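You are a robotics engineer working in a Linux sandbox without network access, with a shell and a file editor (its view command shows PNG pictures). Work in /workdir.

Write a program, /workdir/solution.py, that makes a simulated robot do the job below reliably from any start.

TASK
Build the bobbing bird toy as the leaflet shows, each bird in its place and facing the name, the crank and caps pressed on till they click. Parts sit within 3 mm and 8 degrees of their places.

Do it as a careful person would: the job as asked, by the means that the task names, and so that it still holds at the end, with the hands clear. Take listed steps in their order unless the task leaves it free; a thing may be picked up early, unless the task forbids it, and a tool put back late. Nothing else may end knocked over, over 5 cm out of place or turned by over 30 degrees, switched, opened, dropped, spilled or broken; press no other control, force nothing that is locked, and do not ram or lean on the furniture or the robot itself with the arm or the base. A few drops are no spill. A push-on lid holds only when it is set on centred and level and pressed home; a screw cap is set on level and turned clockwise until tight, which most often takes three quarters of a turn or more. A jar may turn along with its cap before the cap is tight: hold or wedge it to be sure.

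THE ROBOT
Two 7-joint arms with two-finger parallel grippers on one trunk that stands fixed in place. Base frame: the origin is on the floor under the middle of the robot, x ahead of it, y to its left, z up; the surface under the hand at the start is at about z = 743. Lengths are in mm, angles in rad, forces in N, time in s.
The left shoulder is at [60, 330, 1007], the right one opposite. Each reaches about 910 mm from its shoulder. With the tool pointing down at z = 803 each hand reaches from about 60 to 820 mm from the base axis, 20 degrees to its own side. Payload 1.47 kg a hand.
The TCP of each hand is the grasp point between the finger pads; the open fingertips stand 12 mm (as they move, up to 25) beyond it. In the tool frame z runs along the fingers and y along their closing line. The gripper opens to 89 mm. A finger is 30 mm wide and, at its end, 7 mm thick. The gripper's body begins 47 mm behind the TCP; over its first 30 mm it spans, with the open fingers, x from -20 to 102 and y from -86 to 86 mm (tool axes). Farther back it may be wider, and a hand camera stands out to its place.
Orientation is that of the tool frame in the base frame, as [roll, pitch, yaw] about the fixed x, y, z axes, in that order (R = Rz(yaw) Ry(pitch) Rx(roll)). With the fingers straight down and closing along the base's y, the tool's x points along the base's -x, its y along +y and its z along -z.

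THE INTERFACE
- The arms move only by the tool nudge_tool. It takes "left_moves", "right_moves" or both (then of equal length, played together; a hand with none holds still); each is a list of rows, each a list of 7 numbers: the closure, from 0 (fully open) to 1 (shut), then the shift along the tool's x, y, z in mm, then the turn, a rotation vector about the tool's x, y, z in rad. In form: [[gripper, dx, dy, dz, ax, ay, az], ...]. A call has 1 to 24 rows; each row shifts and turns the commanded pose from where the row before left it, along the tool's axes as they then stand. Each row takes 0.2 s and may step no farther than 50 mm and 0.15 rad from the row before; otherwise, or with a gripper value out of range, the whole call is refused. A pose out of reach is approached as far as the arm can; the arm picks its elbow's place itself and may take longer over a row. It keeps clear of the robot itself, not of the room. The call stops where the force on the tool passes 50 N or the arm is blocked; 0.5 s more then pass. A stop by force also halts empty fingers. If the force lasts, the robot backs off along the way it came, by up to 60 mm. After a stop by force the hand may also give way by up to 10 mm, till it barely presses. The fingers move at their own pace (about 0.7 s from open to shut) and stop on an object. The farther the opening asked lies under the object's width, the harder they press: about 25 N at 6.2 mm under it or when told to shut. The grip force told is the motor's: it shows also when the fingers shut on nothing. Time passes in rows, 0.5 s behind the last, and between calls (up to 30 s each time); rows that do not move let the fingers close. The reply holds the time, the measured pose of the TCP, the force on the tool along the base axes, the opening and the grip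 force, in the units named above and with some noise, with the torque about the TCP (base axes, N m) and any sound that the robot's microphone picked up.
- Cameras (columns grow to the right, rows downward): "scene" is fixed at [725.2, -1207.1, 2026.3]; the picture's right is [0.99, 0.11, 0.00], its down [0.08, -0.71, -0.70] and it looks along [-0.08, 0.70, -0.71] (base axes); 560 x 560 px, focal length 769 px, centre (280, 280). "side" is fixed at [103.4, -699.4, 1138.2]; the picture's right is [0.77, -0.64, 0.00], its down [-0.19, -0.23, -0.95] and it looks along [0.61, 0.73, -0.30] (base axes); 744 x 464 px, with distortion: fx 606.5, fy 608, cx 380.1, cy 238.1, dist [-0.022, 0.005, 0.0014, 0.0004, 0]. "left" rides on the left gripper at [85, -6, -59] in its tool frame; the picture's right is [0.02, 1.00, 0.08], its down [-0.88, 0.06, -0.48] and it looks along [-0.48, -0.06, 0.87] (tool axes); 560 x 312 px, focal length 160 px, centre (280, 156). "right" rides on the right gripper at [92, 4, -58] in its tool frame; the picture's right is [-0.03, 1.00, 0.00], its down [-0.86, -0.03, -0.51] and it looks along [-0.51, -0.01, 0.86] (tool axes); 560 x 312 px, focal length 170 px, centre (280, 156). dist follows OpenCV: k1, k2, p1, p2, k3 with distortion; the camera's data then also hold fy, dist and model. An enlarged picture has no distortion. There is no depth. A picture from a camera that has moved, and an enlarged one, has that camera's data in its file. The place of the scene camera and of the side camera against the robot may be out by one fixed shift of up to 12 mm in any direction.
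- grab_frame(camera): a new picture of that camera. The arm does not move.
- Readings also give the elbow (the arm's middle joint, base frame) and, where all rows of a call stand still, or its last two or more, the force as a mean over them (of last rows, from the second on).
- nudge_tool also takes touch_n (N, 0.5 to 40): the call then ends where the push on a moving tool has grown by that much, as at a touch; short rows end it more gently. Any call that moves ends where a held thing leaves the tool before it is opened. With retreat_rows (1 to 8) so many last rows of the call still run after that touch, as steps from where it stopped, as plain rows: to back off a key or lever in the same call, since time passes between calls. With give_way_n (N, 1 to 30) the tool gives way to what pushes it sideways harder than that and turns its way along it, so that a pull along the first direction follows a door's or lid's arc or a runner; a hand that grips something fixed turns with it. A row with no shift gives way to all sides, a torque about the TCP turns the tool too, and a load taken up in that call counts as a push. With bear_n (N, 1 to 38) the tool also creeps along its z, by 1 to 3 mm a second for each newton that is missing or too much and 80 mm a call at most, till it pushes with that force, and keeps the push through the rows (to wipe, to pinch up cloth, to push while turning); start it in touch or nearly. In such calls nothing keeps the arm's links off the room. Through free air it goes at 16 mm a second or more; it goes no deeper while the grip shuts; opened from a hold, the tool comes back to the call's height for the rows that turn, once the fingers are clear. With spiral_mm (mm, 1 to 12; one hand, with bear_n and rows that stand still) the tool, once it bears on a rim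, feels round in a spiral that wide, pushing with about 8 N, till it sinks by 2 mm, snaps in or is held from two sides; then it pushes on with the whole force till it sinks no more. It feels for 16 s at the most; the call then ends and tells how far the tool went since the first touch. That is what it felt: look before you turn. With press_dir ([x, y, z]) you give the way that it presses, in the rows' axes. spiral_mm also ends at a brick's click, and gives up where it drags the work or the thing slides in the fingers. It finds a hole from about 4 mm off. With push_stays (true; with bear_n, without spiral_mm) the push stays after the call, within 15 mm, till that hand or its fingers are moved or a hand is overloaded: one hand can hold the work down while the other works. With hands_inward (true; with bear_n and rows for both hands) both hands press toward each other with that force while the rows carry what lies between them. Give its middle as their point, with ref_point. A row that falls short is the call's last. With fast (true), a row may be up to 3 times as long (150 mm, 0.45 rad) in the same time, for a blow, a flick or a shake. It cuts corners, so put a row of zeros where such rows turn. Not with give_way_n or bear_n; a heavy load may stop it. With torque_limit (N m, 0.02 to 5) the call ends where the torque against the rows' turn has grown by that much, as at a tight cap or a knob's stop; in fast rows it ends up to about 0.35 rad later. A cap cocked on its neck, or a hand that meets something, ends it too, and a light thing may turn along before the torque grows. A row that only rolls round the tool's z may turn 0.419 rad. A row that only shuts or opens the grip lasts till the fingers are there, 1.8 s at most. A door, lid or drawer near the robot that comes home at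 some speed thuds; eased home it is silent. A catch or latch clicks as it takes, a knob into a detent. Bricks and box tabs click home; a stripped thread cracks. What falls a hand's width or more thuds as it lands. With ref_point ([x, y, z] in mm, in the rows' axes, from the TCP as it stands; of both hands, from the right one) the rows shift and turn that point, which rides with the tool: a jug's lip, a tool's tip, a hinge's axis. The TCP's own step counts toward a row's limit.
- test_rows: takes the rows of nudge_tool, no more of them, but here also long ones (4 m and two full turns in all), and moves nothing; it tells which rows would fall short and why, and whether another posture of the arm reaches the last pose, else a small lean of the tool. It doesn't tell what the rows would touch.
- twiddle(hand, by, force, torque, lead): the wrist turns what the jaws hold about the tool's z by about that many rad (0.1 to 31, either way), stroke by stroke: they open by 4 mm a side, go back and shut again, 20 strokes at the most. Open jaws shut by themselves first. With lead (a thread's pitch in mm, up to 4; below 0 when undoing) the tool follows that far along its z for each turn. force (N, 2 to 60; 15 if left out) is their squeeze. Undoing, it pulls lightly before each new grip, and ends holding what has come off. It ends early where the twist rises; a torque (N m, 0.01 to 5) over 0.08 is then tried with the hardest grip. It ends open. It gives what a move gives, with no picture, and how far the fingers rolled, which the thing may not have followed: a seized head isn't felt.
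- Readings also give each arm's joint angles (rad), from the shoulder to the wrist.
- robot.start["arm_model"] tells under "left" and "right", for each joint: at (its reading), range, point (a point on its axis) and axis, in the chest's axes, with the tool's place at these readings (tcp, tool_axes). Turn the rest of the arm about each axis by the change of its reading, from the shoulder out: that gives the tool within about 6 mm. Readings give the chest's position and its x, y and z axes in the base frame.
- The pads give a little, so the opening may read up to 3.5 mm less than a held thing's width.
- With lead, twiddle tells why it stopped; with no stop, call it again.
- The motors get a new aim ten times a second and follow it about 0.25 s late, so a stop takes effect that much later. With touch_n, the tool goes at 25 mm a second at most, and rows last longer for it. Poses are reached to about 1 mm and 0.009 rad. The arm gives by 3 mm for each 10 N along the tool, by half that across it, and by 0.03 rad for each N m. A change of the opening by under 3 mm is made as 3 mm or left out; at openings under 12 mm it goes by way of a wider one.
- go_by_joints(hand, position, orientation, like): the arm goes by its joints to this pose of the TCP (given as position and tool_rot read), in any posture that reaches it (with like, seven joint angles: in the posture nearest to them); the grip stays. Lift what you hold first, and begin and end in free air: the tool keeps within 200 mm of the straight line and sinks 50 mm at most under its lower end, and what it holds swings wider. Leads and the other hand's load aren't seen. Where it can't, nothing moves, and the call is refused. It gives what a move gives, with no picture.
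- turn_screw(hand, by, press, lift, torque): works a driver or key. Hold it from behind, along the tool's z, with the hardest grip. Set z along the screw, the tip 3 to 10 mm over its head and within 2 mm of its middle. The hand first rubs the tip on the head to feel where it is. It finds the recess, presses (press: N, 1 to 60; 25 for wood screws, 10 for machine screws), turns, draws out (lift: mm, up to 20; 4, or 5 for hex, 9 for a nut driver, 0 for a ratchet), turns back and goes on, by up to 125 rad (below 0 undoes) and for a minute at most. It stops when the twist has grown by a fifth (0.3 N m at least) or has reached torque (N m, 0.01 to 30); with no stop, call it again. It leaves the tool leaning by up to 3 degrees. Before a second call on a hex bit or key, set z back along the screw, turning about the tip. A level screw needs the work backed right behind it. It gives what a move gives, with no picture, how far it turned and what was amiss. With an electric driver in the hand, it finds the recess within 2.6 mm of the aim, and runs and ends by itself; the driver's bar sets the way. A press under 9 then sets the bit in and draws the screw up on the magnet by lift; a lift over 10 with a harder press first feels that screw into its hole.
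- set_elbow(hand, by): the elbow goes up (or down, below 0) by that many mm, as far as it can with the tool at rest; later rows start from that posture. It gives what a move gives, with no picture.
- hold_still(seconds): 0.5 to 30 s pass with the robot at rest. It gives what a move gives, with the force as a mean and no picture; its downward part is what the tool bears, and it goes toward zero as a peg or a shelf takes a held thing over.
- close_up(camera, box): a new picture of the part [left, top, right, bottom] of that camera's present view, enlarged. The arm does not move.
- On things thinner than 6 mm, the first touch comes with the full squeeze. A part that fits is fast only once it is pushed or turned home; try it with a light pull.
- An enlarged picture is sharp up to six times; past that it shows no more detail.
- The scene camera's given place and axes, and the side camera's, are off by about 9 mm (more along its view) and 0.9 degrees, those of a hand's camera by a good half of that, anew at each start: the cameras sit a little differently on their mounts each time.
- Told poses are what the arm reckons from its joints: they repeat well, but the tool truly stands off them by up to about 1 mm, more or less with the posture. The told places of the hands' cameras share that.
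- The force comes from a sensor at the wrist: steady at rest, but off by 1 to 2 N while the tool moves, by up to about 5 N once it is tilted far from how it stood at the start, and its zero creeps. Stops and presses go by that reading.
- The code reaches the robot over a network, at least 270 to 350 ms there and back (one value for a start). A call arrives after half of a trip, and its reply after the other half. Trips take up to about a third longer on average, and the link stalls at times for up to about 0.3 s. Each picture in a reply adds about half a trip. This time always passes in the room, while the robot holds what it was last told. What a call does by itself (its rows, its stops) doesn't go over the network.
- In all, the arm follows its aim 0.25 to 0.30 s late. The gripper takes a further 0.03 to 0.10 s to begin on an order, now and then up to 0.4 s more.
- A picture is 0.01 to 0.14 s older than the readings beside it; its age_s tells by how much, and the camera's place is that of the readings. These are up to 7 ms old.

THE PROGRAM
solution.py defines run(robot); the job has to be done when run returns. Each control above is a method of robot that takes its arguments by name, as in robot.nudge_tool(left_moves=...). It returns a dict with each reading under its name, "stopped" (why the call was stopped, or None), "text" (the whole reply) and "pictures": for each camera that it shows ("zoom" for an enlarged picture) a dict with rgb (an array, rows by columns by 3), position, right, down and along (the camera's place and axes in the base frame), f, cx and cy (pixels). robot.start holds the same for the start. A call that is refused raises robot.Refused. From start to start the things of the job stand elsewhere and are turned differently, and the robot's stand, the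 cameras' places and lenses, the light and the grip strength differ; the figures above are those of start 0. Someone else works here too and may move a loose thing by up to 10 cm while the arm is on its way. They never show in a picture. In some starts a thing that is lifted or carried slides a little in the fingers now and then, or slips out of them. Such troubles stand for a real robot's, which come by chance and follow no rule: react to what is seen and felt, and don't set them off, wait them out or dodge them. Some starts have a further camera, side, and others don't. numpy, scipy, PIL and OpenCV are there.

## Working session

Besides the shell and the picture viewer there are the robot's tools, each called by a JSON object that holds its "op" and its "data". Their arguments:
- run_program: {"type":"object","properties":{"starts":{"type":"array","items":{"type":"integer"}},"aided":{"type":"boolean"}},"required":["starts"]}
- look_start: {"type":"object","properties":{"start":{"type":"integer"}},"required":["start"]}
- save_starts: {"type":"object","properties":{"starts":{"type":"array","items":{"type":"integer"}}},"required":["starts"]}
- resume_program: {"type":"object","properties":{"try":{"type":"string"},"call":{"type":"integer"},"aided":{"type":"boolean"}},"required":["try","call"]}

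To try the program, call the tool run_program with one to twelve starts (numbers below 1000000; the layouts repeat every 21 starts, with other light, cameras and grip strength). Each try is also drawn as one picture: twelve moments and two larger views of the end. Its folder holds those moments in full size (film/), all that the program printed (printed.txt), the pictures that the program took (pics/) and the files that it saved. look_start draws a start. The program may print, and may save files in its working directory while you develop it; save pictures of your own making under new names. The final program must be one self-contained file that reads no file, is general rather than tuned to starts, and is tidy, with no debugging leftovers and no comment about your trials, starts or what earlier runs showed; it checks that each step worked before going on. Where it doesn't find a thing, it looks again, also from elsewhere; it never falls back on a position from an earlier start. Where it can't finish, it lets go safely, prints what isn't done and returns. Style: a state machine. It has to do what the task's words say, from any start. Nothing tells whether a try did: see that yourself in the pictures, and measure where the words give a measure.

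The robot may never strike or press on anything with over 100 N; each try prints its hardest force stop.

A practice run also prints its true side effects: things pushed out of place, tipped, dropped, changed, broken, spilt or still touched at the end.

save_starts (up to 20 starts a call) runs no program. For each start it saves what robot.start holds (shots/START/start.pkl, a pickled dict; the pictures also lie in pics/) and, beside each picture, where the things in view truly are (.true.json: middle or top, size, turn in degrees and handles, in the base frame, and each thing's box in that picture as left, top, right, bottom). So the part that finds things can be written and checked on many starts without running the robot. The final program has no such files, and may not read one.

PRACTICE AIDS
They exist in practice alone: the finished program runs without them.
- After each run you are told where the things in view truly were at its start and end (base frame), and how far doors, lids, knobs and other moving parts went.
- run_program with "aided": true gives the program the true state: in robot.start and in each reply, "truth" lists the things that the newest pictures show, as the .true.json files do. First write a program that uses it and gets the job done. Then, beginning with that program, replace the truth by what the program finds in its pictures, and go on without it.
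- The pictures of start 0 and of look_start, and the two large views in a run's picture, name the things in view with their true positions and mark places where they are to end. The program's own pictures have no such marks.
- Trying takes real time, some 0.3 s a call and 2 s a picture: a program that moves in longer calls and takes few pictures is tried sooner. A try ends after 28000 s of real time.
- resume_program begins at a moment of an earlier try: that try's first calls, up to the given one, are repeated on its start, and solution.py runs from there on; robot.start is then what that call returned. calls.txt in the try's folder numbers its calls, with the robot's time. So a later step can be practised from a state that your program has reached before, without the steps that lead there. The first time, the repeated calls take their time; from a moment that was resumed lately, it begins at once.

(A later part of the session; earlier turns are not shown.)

{"op": "run_program", "data": {"starts": [200,201,202,203,204,205,206,207,208,209,210,211]}}

```text
start 200: the program ran to its end; ended at 787 s after 416 calls; force stops 0; side effects: none; picture: runs/029_start200/film.png
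truly, at the start (base frame, mm): toy frame middle [610.0, -123.0, 803.0], turned 74.0 degrees; camshaft middle [733.0, -48.0, 777.0], turned 3.0 degrees; guide deck middle [509.0, 143.0, 762.0], turned 40.0 degrees; push rod middle [701.0, 243.0, 783.0], turned -173.0 degrees; whittled bird middle [772.0, -348.0, 778.0], turned 151.0 degrees; push rod middle [704.0, 194.0, 783.0], turned 7.0 degrees; whittled bird middle [778.0, -285.0, 778.0], turned -85.0 degrees; push rod middle [707.0, 145.0, 783.0], turned -173.0 degrees; whittled bird middle [735.0, -209.0, 778.0], turned -121.0 degrees; acorn cap middle [700.0, 328.0, 750.0], turned -141.0 degrees; acorn cap middle [658.0, 90.0, 763.0], turned 175.0 degrees; crank disc middle [588.0, -263.0, 773.0], turned 3.0 degrees; bobbing bird toy project board middle [645.0, -50.0, 760.0], turned -87.0 degrees; duster middle [594.0, -496.0, 761.0], its own corners [[681.0, -494.0, 742.0], [572.0, -561.0, 742.0], [593.0, -447.0, 742.0], [657.0, -478.0, 779.0]], 18% lying open
truly, at the end (base frame, mm): toy frame middle [606.0, -116.0, 803.0], turned 69.0 degrees; camshaft middle [608.0, -113.0, 799.0], turned 159.0 degrees; guide deck middle [607.0, -116.0, 833.0], turned 69.0 degrees; push rod middle [589.0, -162.0, 846.0], turned -111.0 degrees; whittled bird middle [585.0, -161.0, 889.0], turned 69.0 degrees; push rod middle [606.0, -116.0, 841.0], turned 69.0 degrees; whittled bird middle [602.0, -115.0, 884.0], turned 69.0 degrees; push rod middle [624.0, -70.0, 842.0], turned -111.0 degrees; whittled bird middle [623.0, -69.0, 885.0], turned 69.0 degrees; acorn cap middle [617.0, -31.0, 851.0], turned 120.0 degrees; acorn cap middle [559.0, -187.0, 851.0], turned 175.0 degrees; crank disc middle [645.0, -15.0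, 798.0], turned -21.0 degrees; duster middle [594.0, -496.0, 760.0], its own corners [[683.0, -495.0, 742.0], [572.0, -561.0, 742.0], [593.0, -447.0, 742.0], [657.0, -479.0, 778.0]], 18% lying open
rod: the left hand was stopped: stopped (left hand): the held thing left the tool; the commanded pose is now the measured one
The toy is built.

start 201: the program ran to its end; ended at 749 s after 416 calls; force stops 0; side effects: none; picture: runs/029_start201/film.png
truly, at the start (base frame, mm): toy frame middle [653.0, 11.0, 811.0], turned 91.0 degrees; camshaft middle [761.0, -79.0, 786.0], turned -178.0 degrees; guide deck middle [528.0, 97.0, 770.0], turned 71.0 degrees; push rod middle [735.0, 211.0, 791.0], turned 6.0 degrees; whittled bird middle [634.0, -395.0, 786.0], turned -56.0 degrees; push rod middle [737.0, 163.0, 791.0], turned 6.0 degrees; whittled bird middle [771.0, -374.0, 786.0], turned 126.0 degrees; push rod middle [739.0, 114.0, 791.0], turned 97.0 degrees; whittled bird middle [682.0, -318.0, 786.0], turned 44.0 degrees; acorn cap middle [688.0, 203.0, 771.0], turned -170.0 degrees; acorn cap middle [820.0, 7.0, 771.0], turned 59.0 degrees; crank disc middle [611.0, -291.0, 781.0], turned 2.0 degrees
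truly, at the end (base frame, mm): toy frame middle [652.0, 12.0, 811.0], turned 90.0 degrees; camshaft middle [652.0, 15.0, 807.0], turned 0.0 degrees; guide deck middle [652.0, 12.0, 841.0], turned 90.0 degrees; push rod middle [653.0, -36.0, 854.0], turned 0.0 degrees; whittled bird middle [651.0, -37.0, 897.0], turned 90.0 degrees; push rod middle [652.0, 12.0, 850.0], turned 0.0 degrees; whittled bird middle [648.0, 12.0, 892.0], turned 90.0 degrees; push rod middle [652.0, 61.0, 849.0], turned 90.0 degrees; whittled bird middle [652.0, 61.0, 892.0], turned 90.0 degrees; acorn cap middle [633.0, -71.0, 859.0], turned -145.0 degrees; acorn cap middle [632.0, 94.0, 859.0], turned 89.0 degrees; crank disc middle [651.0, 120.0, 806.0], turned -179.0 degrees; duster middle [620.0, -535.0, 769.0], its own corners [[707.0, -536.0, 750.0], [595.0, -599.0, 750.0], [621.0, -486.0, 750.0], [683.0, -520.0, 788.0]], 18% lying open
The toy is built.

start 202: the program ran to its end; ended at 657 s after 376 calls; force stops 0; side effects: none; picture: runs/029_start202/film.png
truly, at the start (base frame, mm): toy frame middle [642.0, -2.0, 798.0], turned -86.0 degrees; camshaft middle [762.0, -10.0, 773.0], turned 173.0 degrees; guide deck middle [551.0, 274.0, 758.0], turned 5.0 degrees; push rod middle [759.0, 280.0, 778.0], turned 66.0 degrees; whittled bird middle [743.0, -333.0, 774.0], turned -113.0 degrees; push rod middle [775.0, 227.0, 778.0], turned -4.0 degrees; whittled bird middle [627.0, -313.0, 774.0], turned 84.0 degrees; push rod middle [770.0, 180.0, 778.0], turned 175.0 degrees; whittled bird middle [629.0, -148.0, 774.0], turned 89.0 degrees; acorn cap middle [731.0, 296.0, 759.0], turned -41.0 degrees; acorn cap middle [737.0, 146.0, 759.0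], turned 160.0 degrees; crank disc middle [586.0, -191.0, 769.0], turned -7.0 degrees
truly, at the end (base frame, mm): toy frame middle [641.0, -3.0, 798.0], turned -87.0 degrees; camshaft middle [641.0, -6.0, 794.0], turned -177.0 degrees; guide deck middle [641.0, -4.0, 827.0], turned -87.0 degrees; push rod middle [639.0, 43.0, 840.0], turned 3.0 degrees; whittled bird middle [643.0, 44.0, 882.0], turned -87.0 degrees; push rod middle [642.0, -4.0, 836.0], turned 3.0 degrees; whittled bird middle [701.0, -367.0, 749.0], turned -155.0 degrees; push rod middle [644.0, -51.0, 836.0], turned -177.0 degrees; whittled bird middle [558.0, -254.0, 774.0], turned 0.0 degrees; acorn cap middle [655.0, 78.0, 845.0], turned -67.0 degrees; acorn cap middle [664.0, -83.0, 845.0], turned 98.0 degrees; crank disc middle [647.0, -109.0, 793.0], turned 3.0 degrees; duster middle [543.0, -433.0, 758.0], its own corners [[630.0, -446.0, 739.0], [510.0, -493.0, 739.0], [551.0, -385.0, 739.0], [608.0, -427.0, 776.0]], 18% lying open
white bird: the right hand was stopped: stopped in row 6 (right hand): the held thing left the tool; the commanded pose is now the measured one
white bird: no hand can take it from where it lies to its place
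white bird: no hand can take it from where it lies to its place
white bird: no hand can take it from where it lies to its place
white bird: no hand can take it from where it lies to its place
white bird: no hand can take it from where it lies to its place
white bird: no hand can take it from where it lies to its place
white bird: no hand can take it from where it lies to its place
white bird: no hand can take it from where it lies to its place
Not done: white bird, green bird

start 203: the program ran to its end; ended at 548 s after 318 calls; force stops 0; side effects: none; picture: runs/029_start203/film.png
truly, at the start (base frame, mm): toy frame middle [574.0, -25.0, 789.0], turned -102.0 degrees; camshaft middle [710.0, -39.0, 765.0], turned -178.0 degrees; guide deck middle [452.0, 27.0, 746.0], turned -87.0 degrees; push rod middle [667.0, 228.0, 770.0], turned -4.0 degrees; whittled bird middle [665.0, -330.0, 765.0], turned -14.0 degrees; push rod middle [689.0, 196.0, 770.0], turned -180.0 degrees; whittled bird middle [734.0, -335.0, 765.0], turned 146.0 degrees; push rod middle [690.0, 149.0, 770.0], turned 94.0 degrees; whittled bird middle [615.0, -212.0, 765.0], turned -161.0 degrees; acorn cap middle [752.0, 203.0, 751.0], turned -9.0 degrees; acorn cap middle [659.0, -44.0, 751.0], turned 155.0 degrees; crank disc middle [563.0, -243.0, 761.0], turned 2.0 degrees; bobbing bird toy project board middle [625.0, -38.0, 748.0], turned -88.0 degrees
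truly, at the end (base frame, mm): toy frame middle [573.0, -25.0, 789.0], turned -102.0 degrees; camshaft middle [572.0, -28.0, 786.0], turned 168.0 degrees; guide deck middle [573.0, -26.0, 818.0], turned -102.0 degrees; push rod middle [573.0, -25.0, 827.0], turned -12.0 degrees; whittled bird middle [585.0, 20.0, 873.0], turned -102.0 degrees; push rod middle [582.0, 21.0, 831.0], turned 168.0 degrees; whittled bird middle [577.0, -26.0, 869.0], turned -102.0 degrees; push rod middle [563.0, -72.0, 827.0], turned 78.0 degrees; whittled bird middle [564.0, -73.0, 869.0], turned -102.0 degrees; acorn cap middle [575.0, -108.0, 836.0], turned -44.0 degrees; acorn cap middle [608.0, 50.0, 836.0], turned 166.0 degrees; crank disc middle [551.0, -128.0, 785.0], turned -7.0 degrees; duster middle [549.0, -487.0, 750.0], its own corners [[636.0, -489.0, 731.0], [524.0, -551.0, 731.0], [550.0, -438.0, 731.0], [612.0, -472.0, 768.0]], 18% lying open
The toy is built.

start 204: the program ran to its end; ended at 740 s after 402 calls; force stops 0; side effects: none; picture: runs/029_start204/film.png
truly, at the start (base frame, mm): toy frame middle [597.0, -4.0, 795.0], turned -91.0 degrees; camshaft middle [730.0, -25.0, 771.0], turned -2.0 degrees; guide deck middle [501.0, 182.0, 756.0], turned -145.0 degrees; push rod middle [699.0, 260.0, 776.0], turned -157.0 degrees; whittled bird middle [772.0, -356.0, 771.0], turned 80.0 degrees; push rod middle [742.0, 192.0, 776.0], turned -176.0 degrees; whittled bird middle [721.0, -264.0, 771.0], turned 123.0 degrees; push rod middle [722.0, 165.0, 776.0], turned 92.0 degrees; whittled bird middle [742.0, -206.0, 771.0], turned -87.0 degrees; acorn cap middle [638.0, 206.0, 757.0], turned 92.0 degrees; acorn cap middle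 [758.0, -107.0, 757.0], turned 91.0 degrees; crank disc middle [571.0, -220.0, 766.0], turned -2.0 degrees; yellow plug middle [379.0, -663.0, 743.0], turned -92.0 degrees; yellow plug middle [377.0, -718.0, 743.0], turned -92.0 degrees; yellow lead middle [287.0, -688.0, 739.0]; duster middle [555.0, -458.0, 755.0], its own corners [[641.0, -464.0, 736.0], [527.0, -521.0, 736.0], [558.0, -410.0, 736.0], [618.0, -446.0, 774.0]], 18% lying open
truly, at the end (base frame, mm): toy frame middle [598.0, -4.0, 795.0], turned -91.0 degrees; camshaft middle [598.0, -7.0, 792.0], turned 178.0 degrees; guide deck middle [598.0, -4.0, 824.0], turned -91.0 degrees; push rod middle [598.0, 44.0, 837.0], turned 179.0 degrees; whittled bird middle [600.0, 44.0, 879.0], turned -91.0 degrees; push rod middle [597.0, -52.0, 833.0], turned 179.0 degrees; whittled bird middle [602.0, -4.0, 875.0], turned -90.0 degrees; push rod middle [598.0, -4.0, 833.0], turned 89.0 degrees; whittled bird middle [599.0, -52.0, 875.0], turned -91.0 degrees; acorn cap middle [618.0, 77.0, 842.0], turned 79.0 degrees; acorn cap middle [616.0, -85.0, 842.0], turned 90.0 degrees; crank disc middle [597.0, -109.0, 791.0], turned -1.0 degrees; duster middle [555.0, -458.0, 755.0], its own corners [[641.0, -464.0, 736.0], [527.0, -521.0, 736.0], [558.0, -410.0, 736.0], [618.0, -446.0, 774.0]], 18% lying open
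red bird: the right hand was stopped: stopped (right hand): the held thing left the tool; the commanded pose is now the measured one
white bird: the right hand was stopped: stopped (right hand): the held thing left the tool; the commanded pose is now the measured one
white bird: the left hand was stopped: stopped in row 4 (left hand): the held thing left the tool; the commanded pose is now the measured one
The toy is built.

start 205: the program ran to its end; ended at 743 s after 396 calls; force stops 0; side effects: none; picture: runs/029_start205/film.png
truly, at the start (base frame, mm): toy frame middle [617.0, 51.0, 794.0], turned -90.0 degrees; camshaft middle [732.0, 29.0, 768.0], turned 176.0 degrees; guide deck middle [488.0, 229.0, 751.0], turned -14.0 degrees; push rod middle [738.0, 328.0, 773.0], turned -179.0 degrees; whittled bird middle [688.0, -103.0, 768.0], turned 49.0 degrees; push rod middle [735.0, 278.0, 773.0], turned -10.0 degrees; whittled bird middle [638.0, -279.0, 768.0], turned -82.0 degrees; push rod middle [731.0, 228.0, 773.0], turned -91.0 degrees; whittled bird middle [704.0, -188.0, 768.0], turned -158.0 degrees; acorn cap middle [611.0, 315.0, 753.0], turned -170.0 degrees; acorn cap middle [804.0, 134.0, 753.0], turned -2.0 degrees; crank disc middle [555.0, -169.0, 763.0], turned -4.0 degrees; bobbing bird toy project board middle [642.0, 39.0, 750.0], turned -94.0 degrees
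truly, at the end (base frame, mm): toy frame middle [616.0, 53.0, 794.0], turned -90.0 degrees; camshaft middle [617.0, 50.0, 790.0], turned -180.0 degrees; guide deck middle [617.0, 53.0, 824.0], turned -90.0 degrees; push rod middle [617.0, 54.0, 833.0], turned -180.0 degrees; whittled bird middle [617.0, 104.0, 882.0], turned -90.0 degrees; push rod middle [616.0, 104.0, 838.0], turned 0.0 degrees; whittled bird middle [620.0, 53.0, 877.0], turned -90.0 degrees; push rod middle [617.0, 4.0, 833.0], turned -90.0 degrees; whittled bird middle [617.0, 4.0, 877.0], turned -90.0 degrees; acorn cap middle [636.0, 138.0, 843.0], turned 172.0 degrees; acorn cap middle [637.0, -31.0, 843.0], turned -15.0 degrees; crank disc middle [618.0, -58.0, 789.0], turned 1.0 degrees; duster middle [533.0, -396.0, 750.0], its own corners [[620.0, -405.0, 732.0], [503.0, -458.0, 732.0], [539.0, -348.0, 732.0], [599.0, -387.0, 767.0]], 17% lying open
cap: the fingers didn't close on it as they should
The toy is built.

start 206: the program ran to its end; ended at 610 s after 334 calls; force stops 0; side effects: none; picture: runs/029_start206/film.png
truly, at the start (base frame, mm): toy frame middle [574.0, -100.0, 802.0], turned 58.0 degrees; camshaft middle [724.0, -47.0, 777.0], turned -2.0 degrees; guide deck middle [521.0, 210.0, 762.0], turned 78.0 degrees; push rod middle [694.0, 244.0, 782.0], turned 102.0 degrees; whittled bird middle [747.0, -372.0, 777.0], turned 133.0 degrees; push rod middle [717.0, 190.0, 782.0], turned 94.0 degrees; whittled bird middle [647.0, -312.0, 777.0], turned -19.0 degrees; push rod middle [716.0, 143.0, 782.0], turned -92.0 degrees; whittled bird middle [778.0, -229.0, 777.0], turned -111.0 degrees; acorn cap middle [788.0, 291.0, 763.0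], turned 45.0 degrees; acorn cap middle [679.0, 120.0, 763.0], turned 75.0 degrees; crank disc middle [565.0, -242.0, 773.0], turned -2.0 degrees; bobbing bird toy project board middle [639.0, -40.0, 760.0], turned -92.0 degrees
truly, at the end (base frame, mm): toy frame middle [573.0, -99.0, 802.0], turned 58.0 degrees; camshaft middle [575.0, -96.0, 798.0], turned 148.0 degrees; guide deck middle [573.0, -98.0, 831.0], turned 58.0 degrees; push rod middle [599.0, -58.0, 839.0], turned -32.0 degrees; whittled bird middle [545.0, -136.0, 885.0], turned 58.0 degrees; push rod middle [548.0, -138.0, 844.0], turned 58.0 degrees; whittled bird middle [569.0, -96.0, 881.0], turned 58.0 degrees; push rod middle [573.0, -99.0, 839.0], turned -122.0 degrees; whittled bird middle [598.0, -57.0, 881.0], turned 58.0 degrees; acorn cap middle [600.0, -21.0, 849.0], turned 12.0 degrees; acorn cap middle [514.0, -157.0, 849.0], turned 40.0 degrees; crank disc middle [630.0, -10.0, 797.0], turned 149.0 degrees; duster middle [549.0, -480.0, 762.0], its own corners [[636.0, -486.0, 743.0], [521.0, -543.0, 743.0], [552.0, -432.0, 743.0], [613.0, -468.0, 780.0]], 18% lying open
The toy is built.

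start 207: the program ran to its end; ended at 714 s after 406 calls; force stops 0; side effects: none; picture: runs/029_start207/film.png
truly, at the start (base frame, mm): toy frame middle [586.0, -23.0, 803.0], turned -90.0 degrees; camshaft middle [729.0, -29.0, 779.0], turned -176.0 degrees; guide deck middle [430.0, 162.0, 760.0], turned -149.0 degrees; push rod middle [674.0, 253.0, 784.0], turned -179.0 degrees; whittled bird middle [684.0, -269.0, 779.0], turned 93.0 degrees; push rod middle [699.0, 206.0, 784.0], turned 99.0 degrees; whittled bird middle [772.0, -231.0, 779.0], turned -3.0 degrees; push rod middle [702.0, 159.0, 784.0], turned 6.0 degrees; whittled bird middle [780.0, -335.0, 779.0], turned 89.0 degrees; acorn cap middle [716.0, 301.0, 765.0], turned 151.0 degrees; acorn cap middle [607.0, -158.0, 765.0], turned -133.0 degrees; crank disc middle [593.0, -256.0, 774.0], turned -7.0 degrees; bobbing bird toy project board middle [644.0, -31.0, 762.0], turned -86.0 degrees
truly, at the end (base frame, mm): toy frame middle [585.0, -23.0, 803.0], turned -89.0 degrees; camshaft middle [586.0, -26.0, 800.0], turned -180.0 degrees; guide deck middle [585.0, -23.0, 832.0], turned -89.0 degrees; push rod middle [584.0, 24.0, 845.0], turned -179.0 degrees; whittled bird middle [585.0, 24.0, 887.0], turned -90.0 degrees; push rod middle [586.0, -23.0, 841.0], turned 91.0 degrees; whittled bird middle [588.0, -23.0, 883.0], turned -90.0 degrees; push rod middle [585.0, -71.0, 841.0], turned 1.0 degrees; whittled bird middle [586.0, -70.0, 883.0], turned -89.0 degrees; acorn cap middle [603.0, 58.0, 850.0], turned 123.0 degrees; acorn cap middle [605.0, -104.0, 850.0], turned -129.0 degrees; crank disc middle [587.0, -129.0, 799.0], turned -180.0 degrees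; duster middle [597.0, -478.0, 763.0], its own corners [[684.0, -474.0, 745.0], [576.0, -543.0, 745.0], [596.0, -429.0, 745.0], [660.0, -460.0, 782.0]], 18% lying open
camshaft: the right hand was stopped: stopped (right hand): the held thing left the tool; the commanded pose is now the measured one
The toy is built.

start 208: the program ran to its end; ended at 581 s after 315 calls; force stops 0; side effects: none; picture: runs/029_start208/film.png
truly, at the start (base frame, mm): toy frame middle [564.0, -26.0, 789.0], turned -107.0 degrees; camshaft middle [707.0, -32.0, 765.0], turned 0.0 degrees; guide deck middle [489.0, 162.0, 751.0], turned 82.0 degrees; push rod middle [691.0, 248.0, 770.0], turned -178.0 degrees; whittled bird middle [759.0, -175.0, 765.0], turned -73.0 degrees; push rod middle [691.0, 201.0, 770.0], turned 90.0 degrees; whittled bird middle [749.0, -282.0, 765.0], turned 136.0 degrees; push rod middle [692.0, 154.0, 770.0], turned -88.0 degrees; whittled bird middle [607.0, -310.0, 765.0], turned 129.0 degrees; acorn cap middle [731.0, 271.0, 751.0], turned -138.0 degrees; acorn cap middle [753.0, 133.0, 751.0], turned -136.0 degrees; crank disc middle [558.0, -231.0, 761.0], turned 1.0 degrees; bobbing bird toy project board middle [623.0, -29.0, 749.0], turned -90.0 degrees; duster middle [549.0, -472.0, 750.0], its own corners [[636.0, -474.0, 731.0], [524.0, -536.0, 731.0], [551.0, -424.0, 731.0], [613.0, -458.0, 769.0]], 18% lying open
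truly, at the end (base frame, mm): toy frame middle [563.0, -26.0, 789.0], turned -107.0 degrees; camshaft middle [562.0, -29.0, 786.0], turned -17.0 degrees; guide deck middle [563.0, -26.0, 818.0], turned -107.0 degrees; push rod middle [577.0, 18.0, 831.0], turned 163.0 degrees; whittled bird middle [581.0, 17.0, 872.0], turned -107.0 degrees; push rod middle [563.0, -26.0, 827.0], turned 73.0 degrees; whittled bird middle [567.0, -28.0, 868.0], turned -108.0 degrees; push rod middle [549.0, -70.0, 827.0], turned -107.0 degrees; whittled bird middle [550.0, -71.0, 868.0], turned -107.0 degrees; acorn cap middle [605.0, 44.0, 836.0], turned -157.0 degrees; acorn cap middle [557.0, -108.0, 836.0], turned -165.0 degrees; crank disc middle [532.0, -125.0, 785.0], turned -15.0 degrees; duster middle [549.0, -472.0, 750.0], its own corners [[636.0, -474.0, 731.0], [524.0, -536.0, 731.0], [551.0, -424.0, 731.0], [613.0, -458.0, 769.0]], 18% lying open
The toy is built.

start 209: the program ran to its end; ended at 726 s after 410 calls; force stops 0; side effects: none; picture: runs/029_start209/film.png
truly, at the start (base frame, mm): toy frame middle [554.0, 150.0, 800.0], turned 108.0 degrees; camshaft middle [691.0, 37.0, 777.0], turned -180.0 degrees; guide deck middle [428.0, 63.0, 758.0], turned -106.0 degrees; push rod middle [675.0, 314.0, 781.0], turned 178.0 degrees; whittled bird middle [579.0, -246.0, 777.0], turned 139.0 degrees; push rod middle [675.0, 268.0, 781.0], turned 174.0 degrees; whittled bird middle [590.0, -114.0, 777.0], turned -4.0 degrees; push rod middle [648.0, 229.0, 781.0], turned -176.0 degrees; whittled bird middle [751.0, -244.0, 777.0], turned -40.0 degrees; acorn cap middle [704.0, 361.0, 763.0], turned -114.0 degrees; acorn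 cap middle [713.0, 143.0, 763.0], turned 19.0 degrees; crank disc middle [542.0, -159.0, 772.0], turned 1.0 degrees; bobbing bird toy project board middle [607.0, 40.0, 760.0], turned -90.0 degrees; duster middle [544.0, -406.0, 762.0], its own corners [[631.0, -406.0, 743.0], [520.0, -470.0, 743.0], [545.0, -357.0, 743.0], [607.0, -390.0, 780.0]], 18% lying open
truly, at the end (base frame, mm): toy frame middle [553.0, 150.0, 800.0], turned 107.0 degrees; camshaft middle [553.0, 153.0, 797.0], turned -162.0 degrees; guide deck middle [553.0, 150.0, 829.0], turned 107.0 degrees; push rod middle [567.0, 105.0, 842.0], turned -163.0 degrees; whittled bird middle [563.0, 104.0, 882.0], turned 107.0 degrees; push rod middle [553.0, 149.0, 837.0], turned -163.0 degrees; whittled bird middle [549.0, 149.0, 878.0], turned 107.0 degrees; push rod middle [540.0, 194.0, 837.0], turned -163.0 degrees; whittled bird middle [537.0, 194.0, 878.0], turned 107.0 degrees; acorn cap middle [559.0, 69.0, 846.0], turned -141.0 degrees; acorn cap middle [512.0, 220.0, 846.0], turned 22.0 degrees; crank disc middle [523.0, 248.0, 796.0], turned -163.0 degrees; duster middle [544.0, -406.0, 762.0], its own corners [[631.0, -406.0, 743.0], [520.0, -470.0, 743.0], [545.0, -357.0, 743.0], [607.0, -390.0, 780.0]], 18% lying open; yellow lead middle [305.0, -560.0, 746.0]; yellow plug middle [396.0, -596.0, 749.0], turned -128.0 degrees
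The toy is built.

start 210: the program ran to its end; ended at 911 s after 464 calls; force stops 0; side effects: none; picture: runs/029_start210/film.png
truly, at the start (base frame, mm): toy frame middle [616.0, -107.0, 803.0], turned 90.0 degrees; camshaft middle [755.0, -81.0, 778.0], turned 176.0 degrees; guide deck middle [535.0, 124.0, 763.0], turned -136.0 degrees; push rod middle [762.0, 205.0, 783.0], turned 79.0 degrees; whittled bird middle [608.0, -396.0, 778.0], turned 91.0 degrees; push rod middle [734.0, 162.0, 783.0], turned 8.0 degrees; whittled bird middle [730.0, -225.0, 778.0], turned -49.0 degrees; push rod middle [731.0, 120.0, 783.0], turned -117.0 degrees; whittled bird middle [741.0, -288.0, 778.0], turned 88.0 degrees; acorn cap middle [764.0, 287.0, 751.0], turned -1.0 degrees; acorn cap middle [637.0, 88.0, 764.0], turned 161.0 degrees; crank disc middle [586.0, -270.0, 773.0], turned -4.0 degrees; bobbing bird toy project board middle [670.0, -71.0, 761.0], turned -94.0 degrees; duster middle [553.0, -506.0, 762.0], its own corners [[640.0, -515.0, 743.0], [522.0, -568.0, 743.0], [559.0, -458.0, 743.0], [617.0, -497.0, 781.0]], 18% lying open
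truly, at the end (base frame, mm): toy frame middle [615.0, -105.0, 803.0], turned 89.0 degrees; camshaft middle [614.0, -102.0, 799.0], turned -1.0 degrees; guide deck middle [615.0, -105.0, 832.0], turned 89.0 degrees; push rod middle [616.0, -58.0, 840.0], turned 89.0 degrees; whittled bird middle [613.0, -153.0, 887.0], turned 89.0 degrees; push rod middle [615.0, -153.0, 845.0], turned -1.0 degrees; whittled bird middle [610.0, -105.0, 882.0], turned 89.0 degrees; push rod middle [614.0, -105.0, 841.0], turned -91.0 degrees; whittled bird middle [615.0, -58.0, 883.0], turned 89.0 degrees; acorn cap middle [597.0, -24.0, 850.0], turned 158.0 degrees; acorn cap middle [594.0, -186.0, 850.0], turned 142.0 degrees; crank disc middle [616.0, 1.0, 798.0], turned -2.0 degrees; duster middle [553.0, -506.0, 762.0], its own corners [[640.0, -515.0, 743.0], [522.0, -568.0, 743.0], [559.0, -458.0, 743.0], [617.0, -497.0, 781.0]], 18% lying open
rod: no free way for the left hand
The toy is built.

start 211: the program ran to its end; ended at 777 s after 424 calls; force stops 0; side effects: none; picture: runs/029_start211/film.png
truly, at the start (base frame, mm): toy frame middle [652.0, 106.0, 789.0], turned -52.0 degrees; camshaft middle [752.0, 155.0, 765.0], turned -170.0 degrees; guide deck middle [450.0, 310.0, 748.0], turned -142.0 degrees; push rod middle [691.0, 425.0, 770.0], turned 100.0 degrees; whittled bird middle [810.0, 94.0, 766.0], turned 178.0 degrees; push rod middle [678.0, 362.0, 770.0], turned -74.0 degrees; whittled bird middle [828.0, -201.0, 755.0], turned -25.0 degrees; push rod middle [707.0, 305.0, 770.0], turned 8.0 degrees; whittled bird middle [723.0, -173.0, 766.0], turned 137.0 degrees; acorn cap middle [611.0, 499.0, 741.0], turned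 136.0 degrees; acorn cap middle [630.0, 254.0, 752.0], turned 149.0 degrees; crank disc middle [638.0, -63.0, 761.0], turned 10.0 degrees; bobbing bird toy project board middle [669.0, 144.0, 749.0], turned -80.0 degrees
truly, at the end (base frame, mm): toy frame middle [650.0, 100.0, 789.0], turned -49.0 degrees; camshaft middle [652.0, 97.0, 786.0], turned -139.0 degrees; guide deck middle [650.0, 100.0, 818.0], turned -49.0 degrees; push rod middle [620.0, 134.0, 830.0], turned 41.0 degrees; whittled bird middle [620.0, 135.0, 871.0], turned -49.0 degrees; push rod middle [651.0, 100.0, 826.0], turned -49.0 degrees; whittled bird middle [653.0, 103.0, 867.0], turned -49.0 degrees; push rod middle [680.0, 65.0, 826.0], turned 41.0 degrees; whittled bird middle [681.0, 65.0, 867.0], turned -49.0 degrees; acorn cap middle [612.0, 172.0, 835.0], turned 101.0 degrees; acorn cap middle [716.0, 53.0, 835.0], turned -108.0 degrees; crank disc middle [718.0, 22.0, 785.0], turned 42.0 degrees; duster middle [670.0, -305.0, 751.0], its own corners [[756.0, -293.0, 732.0], [655.0, -372.0, 732.0], [663.0, -257.0, 732.0], [730.0, -281.0, 769.0]], 18% lying open; yellow plug middle [493.0, -529.0, 738.0], turned -68.0 degrees
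The toy is built.
```

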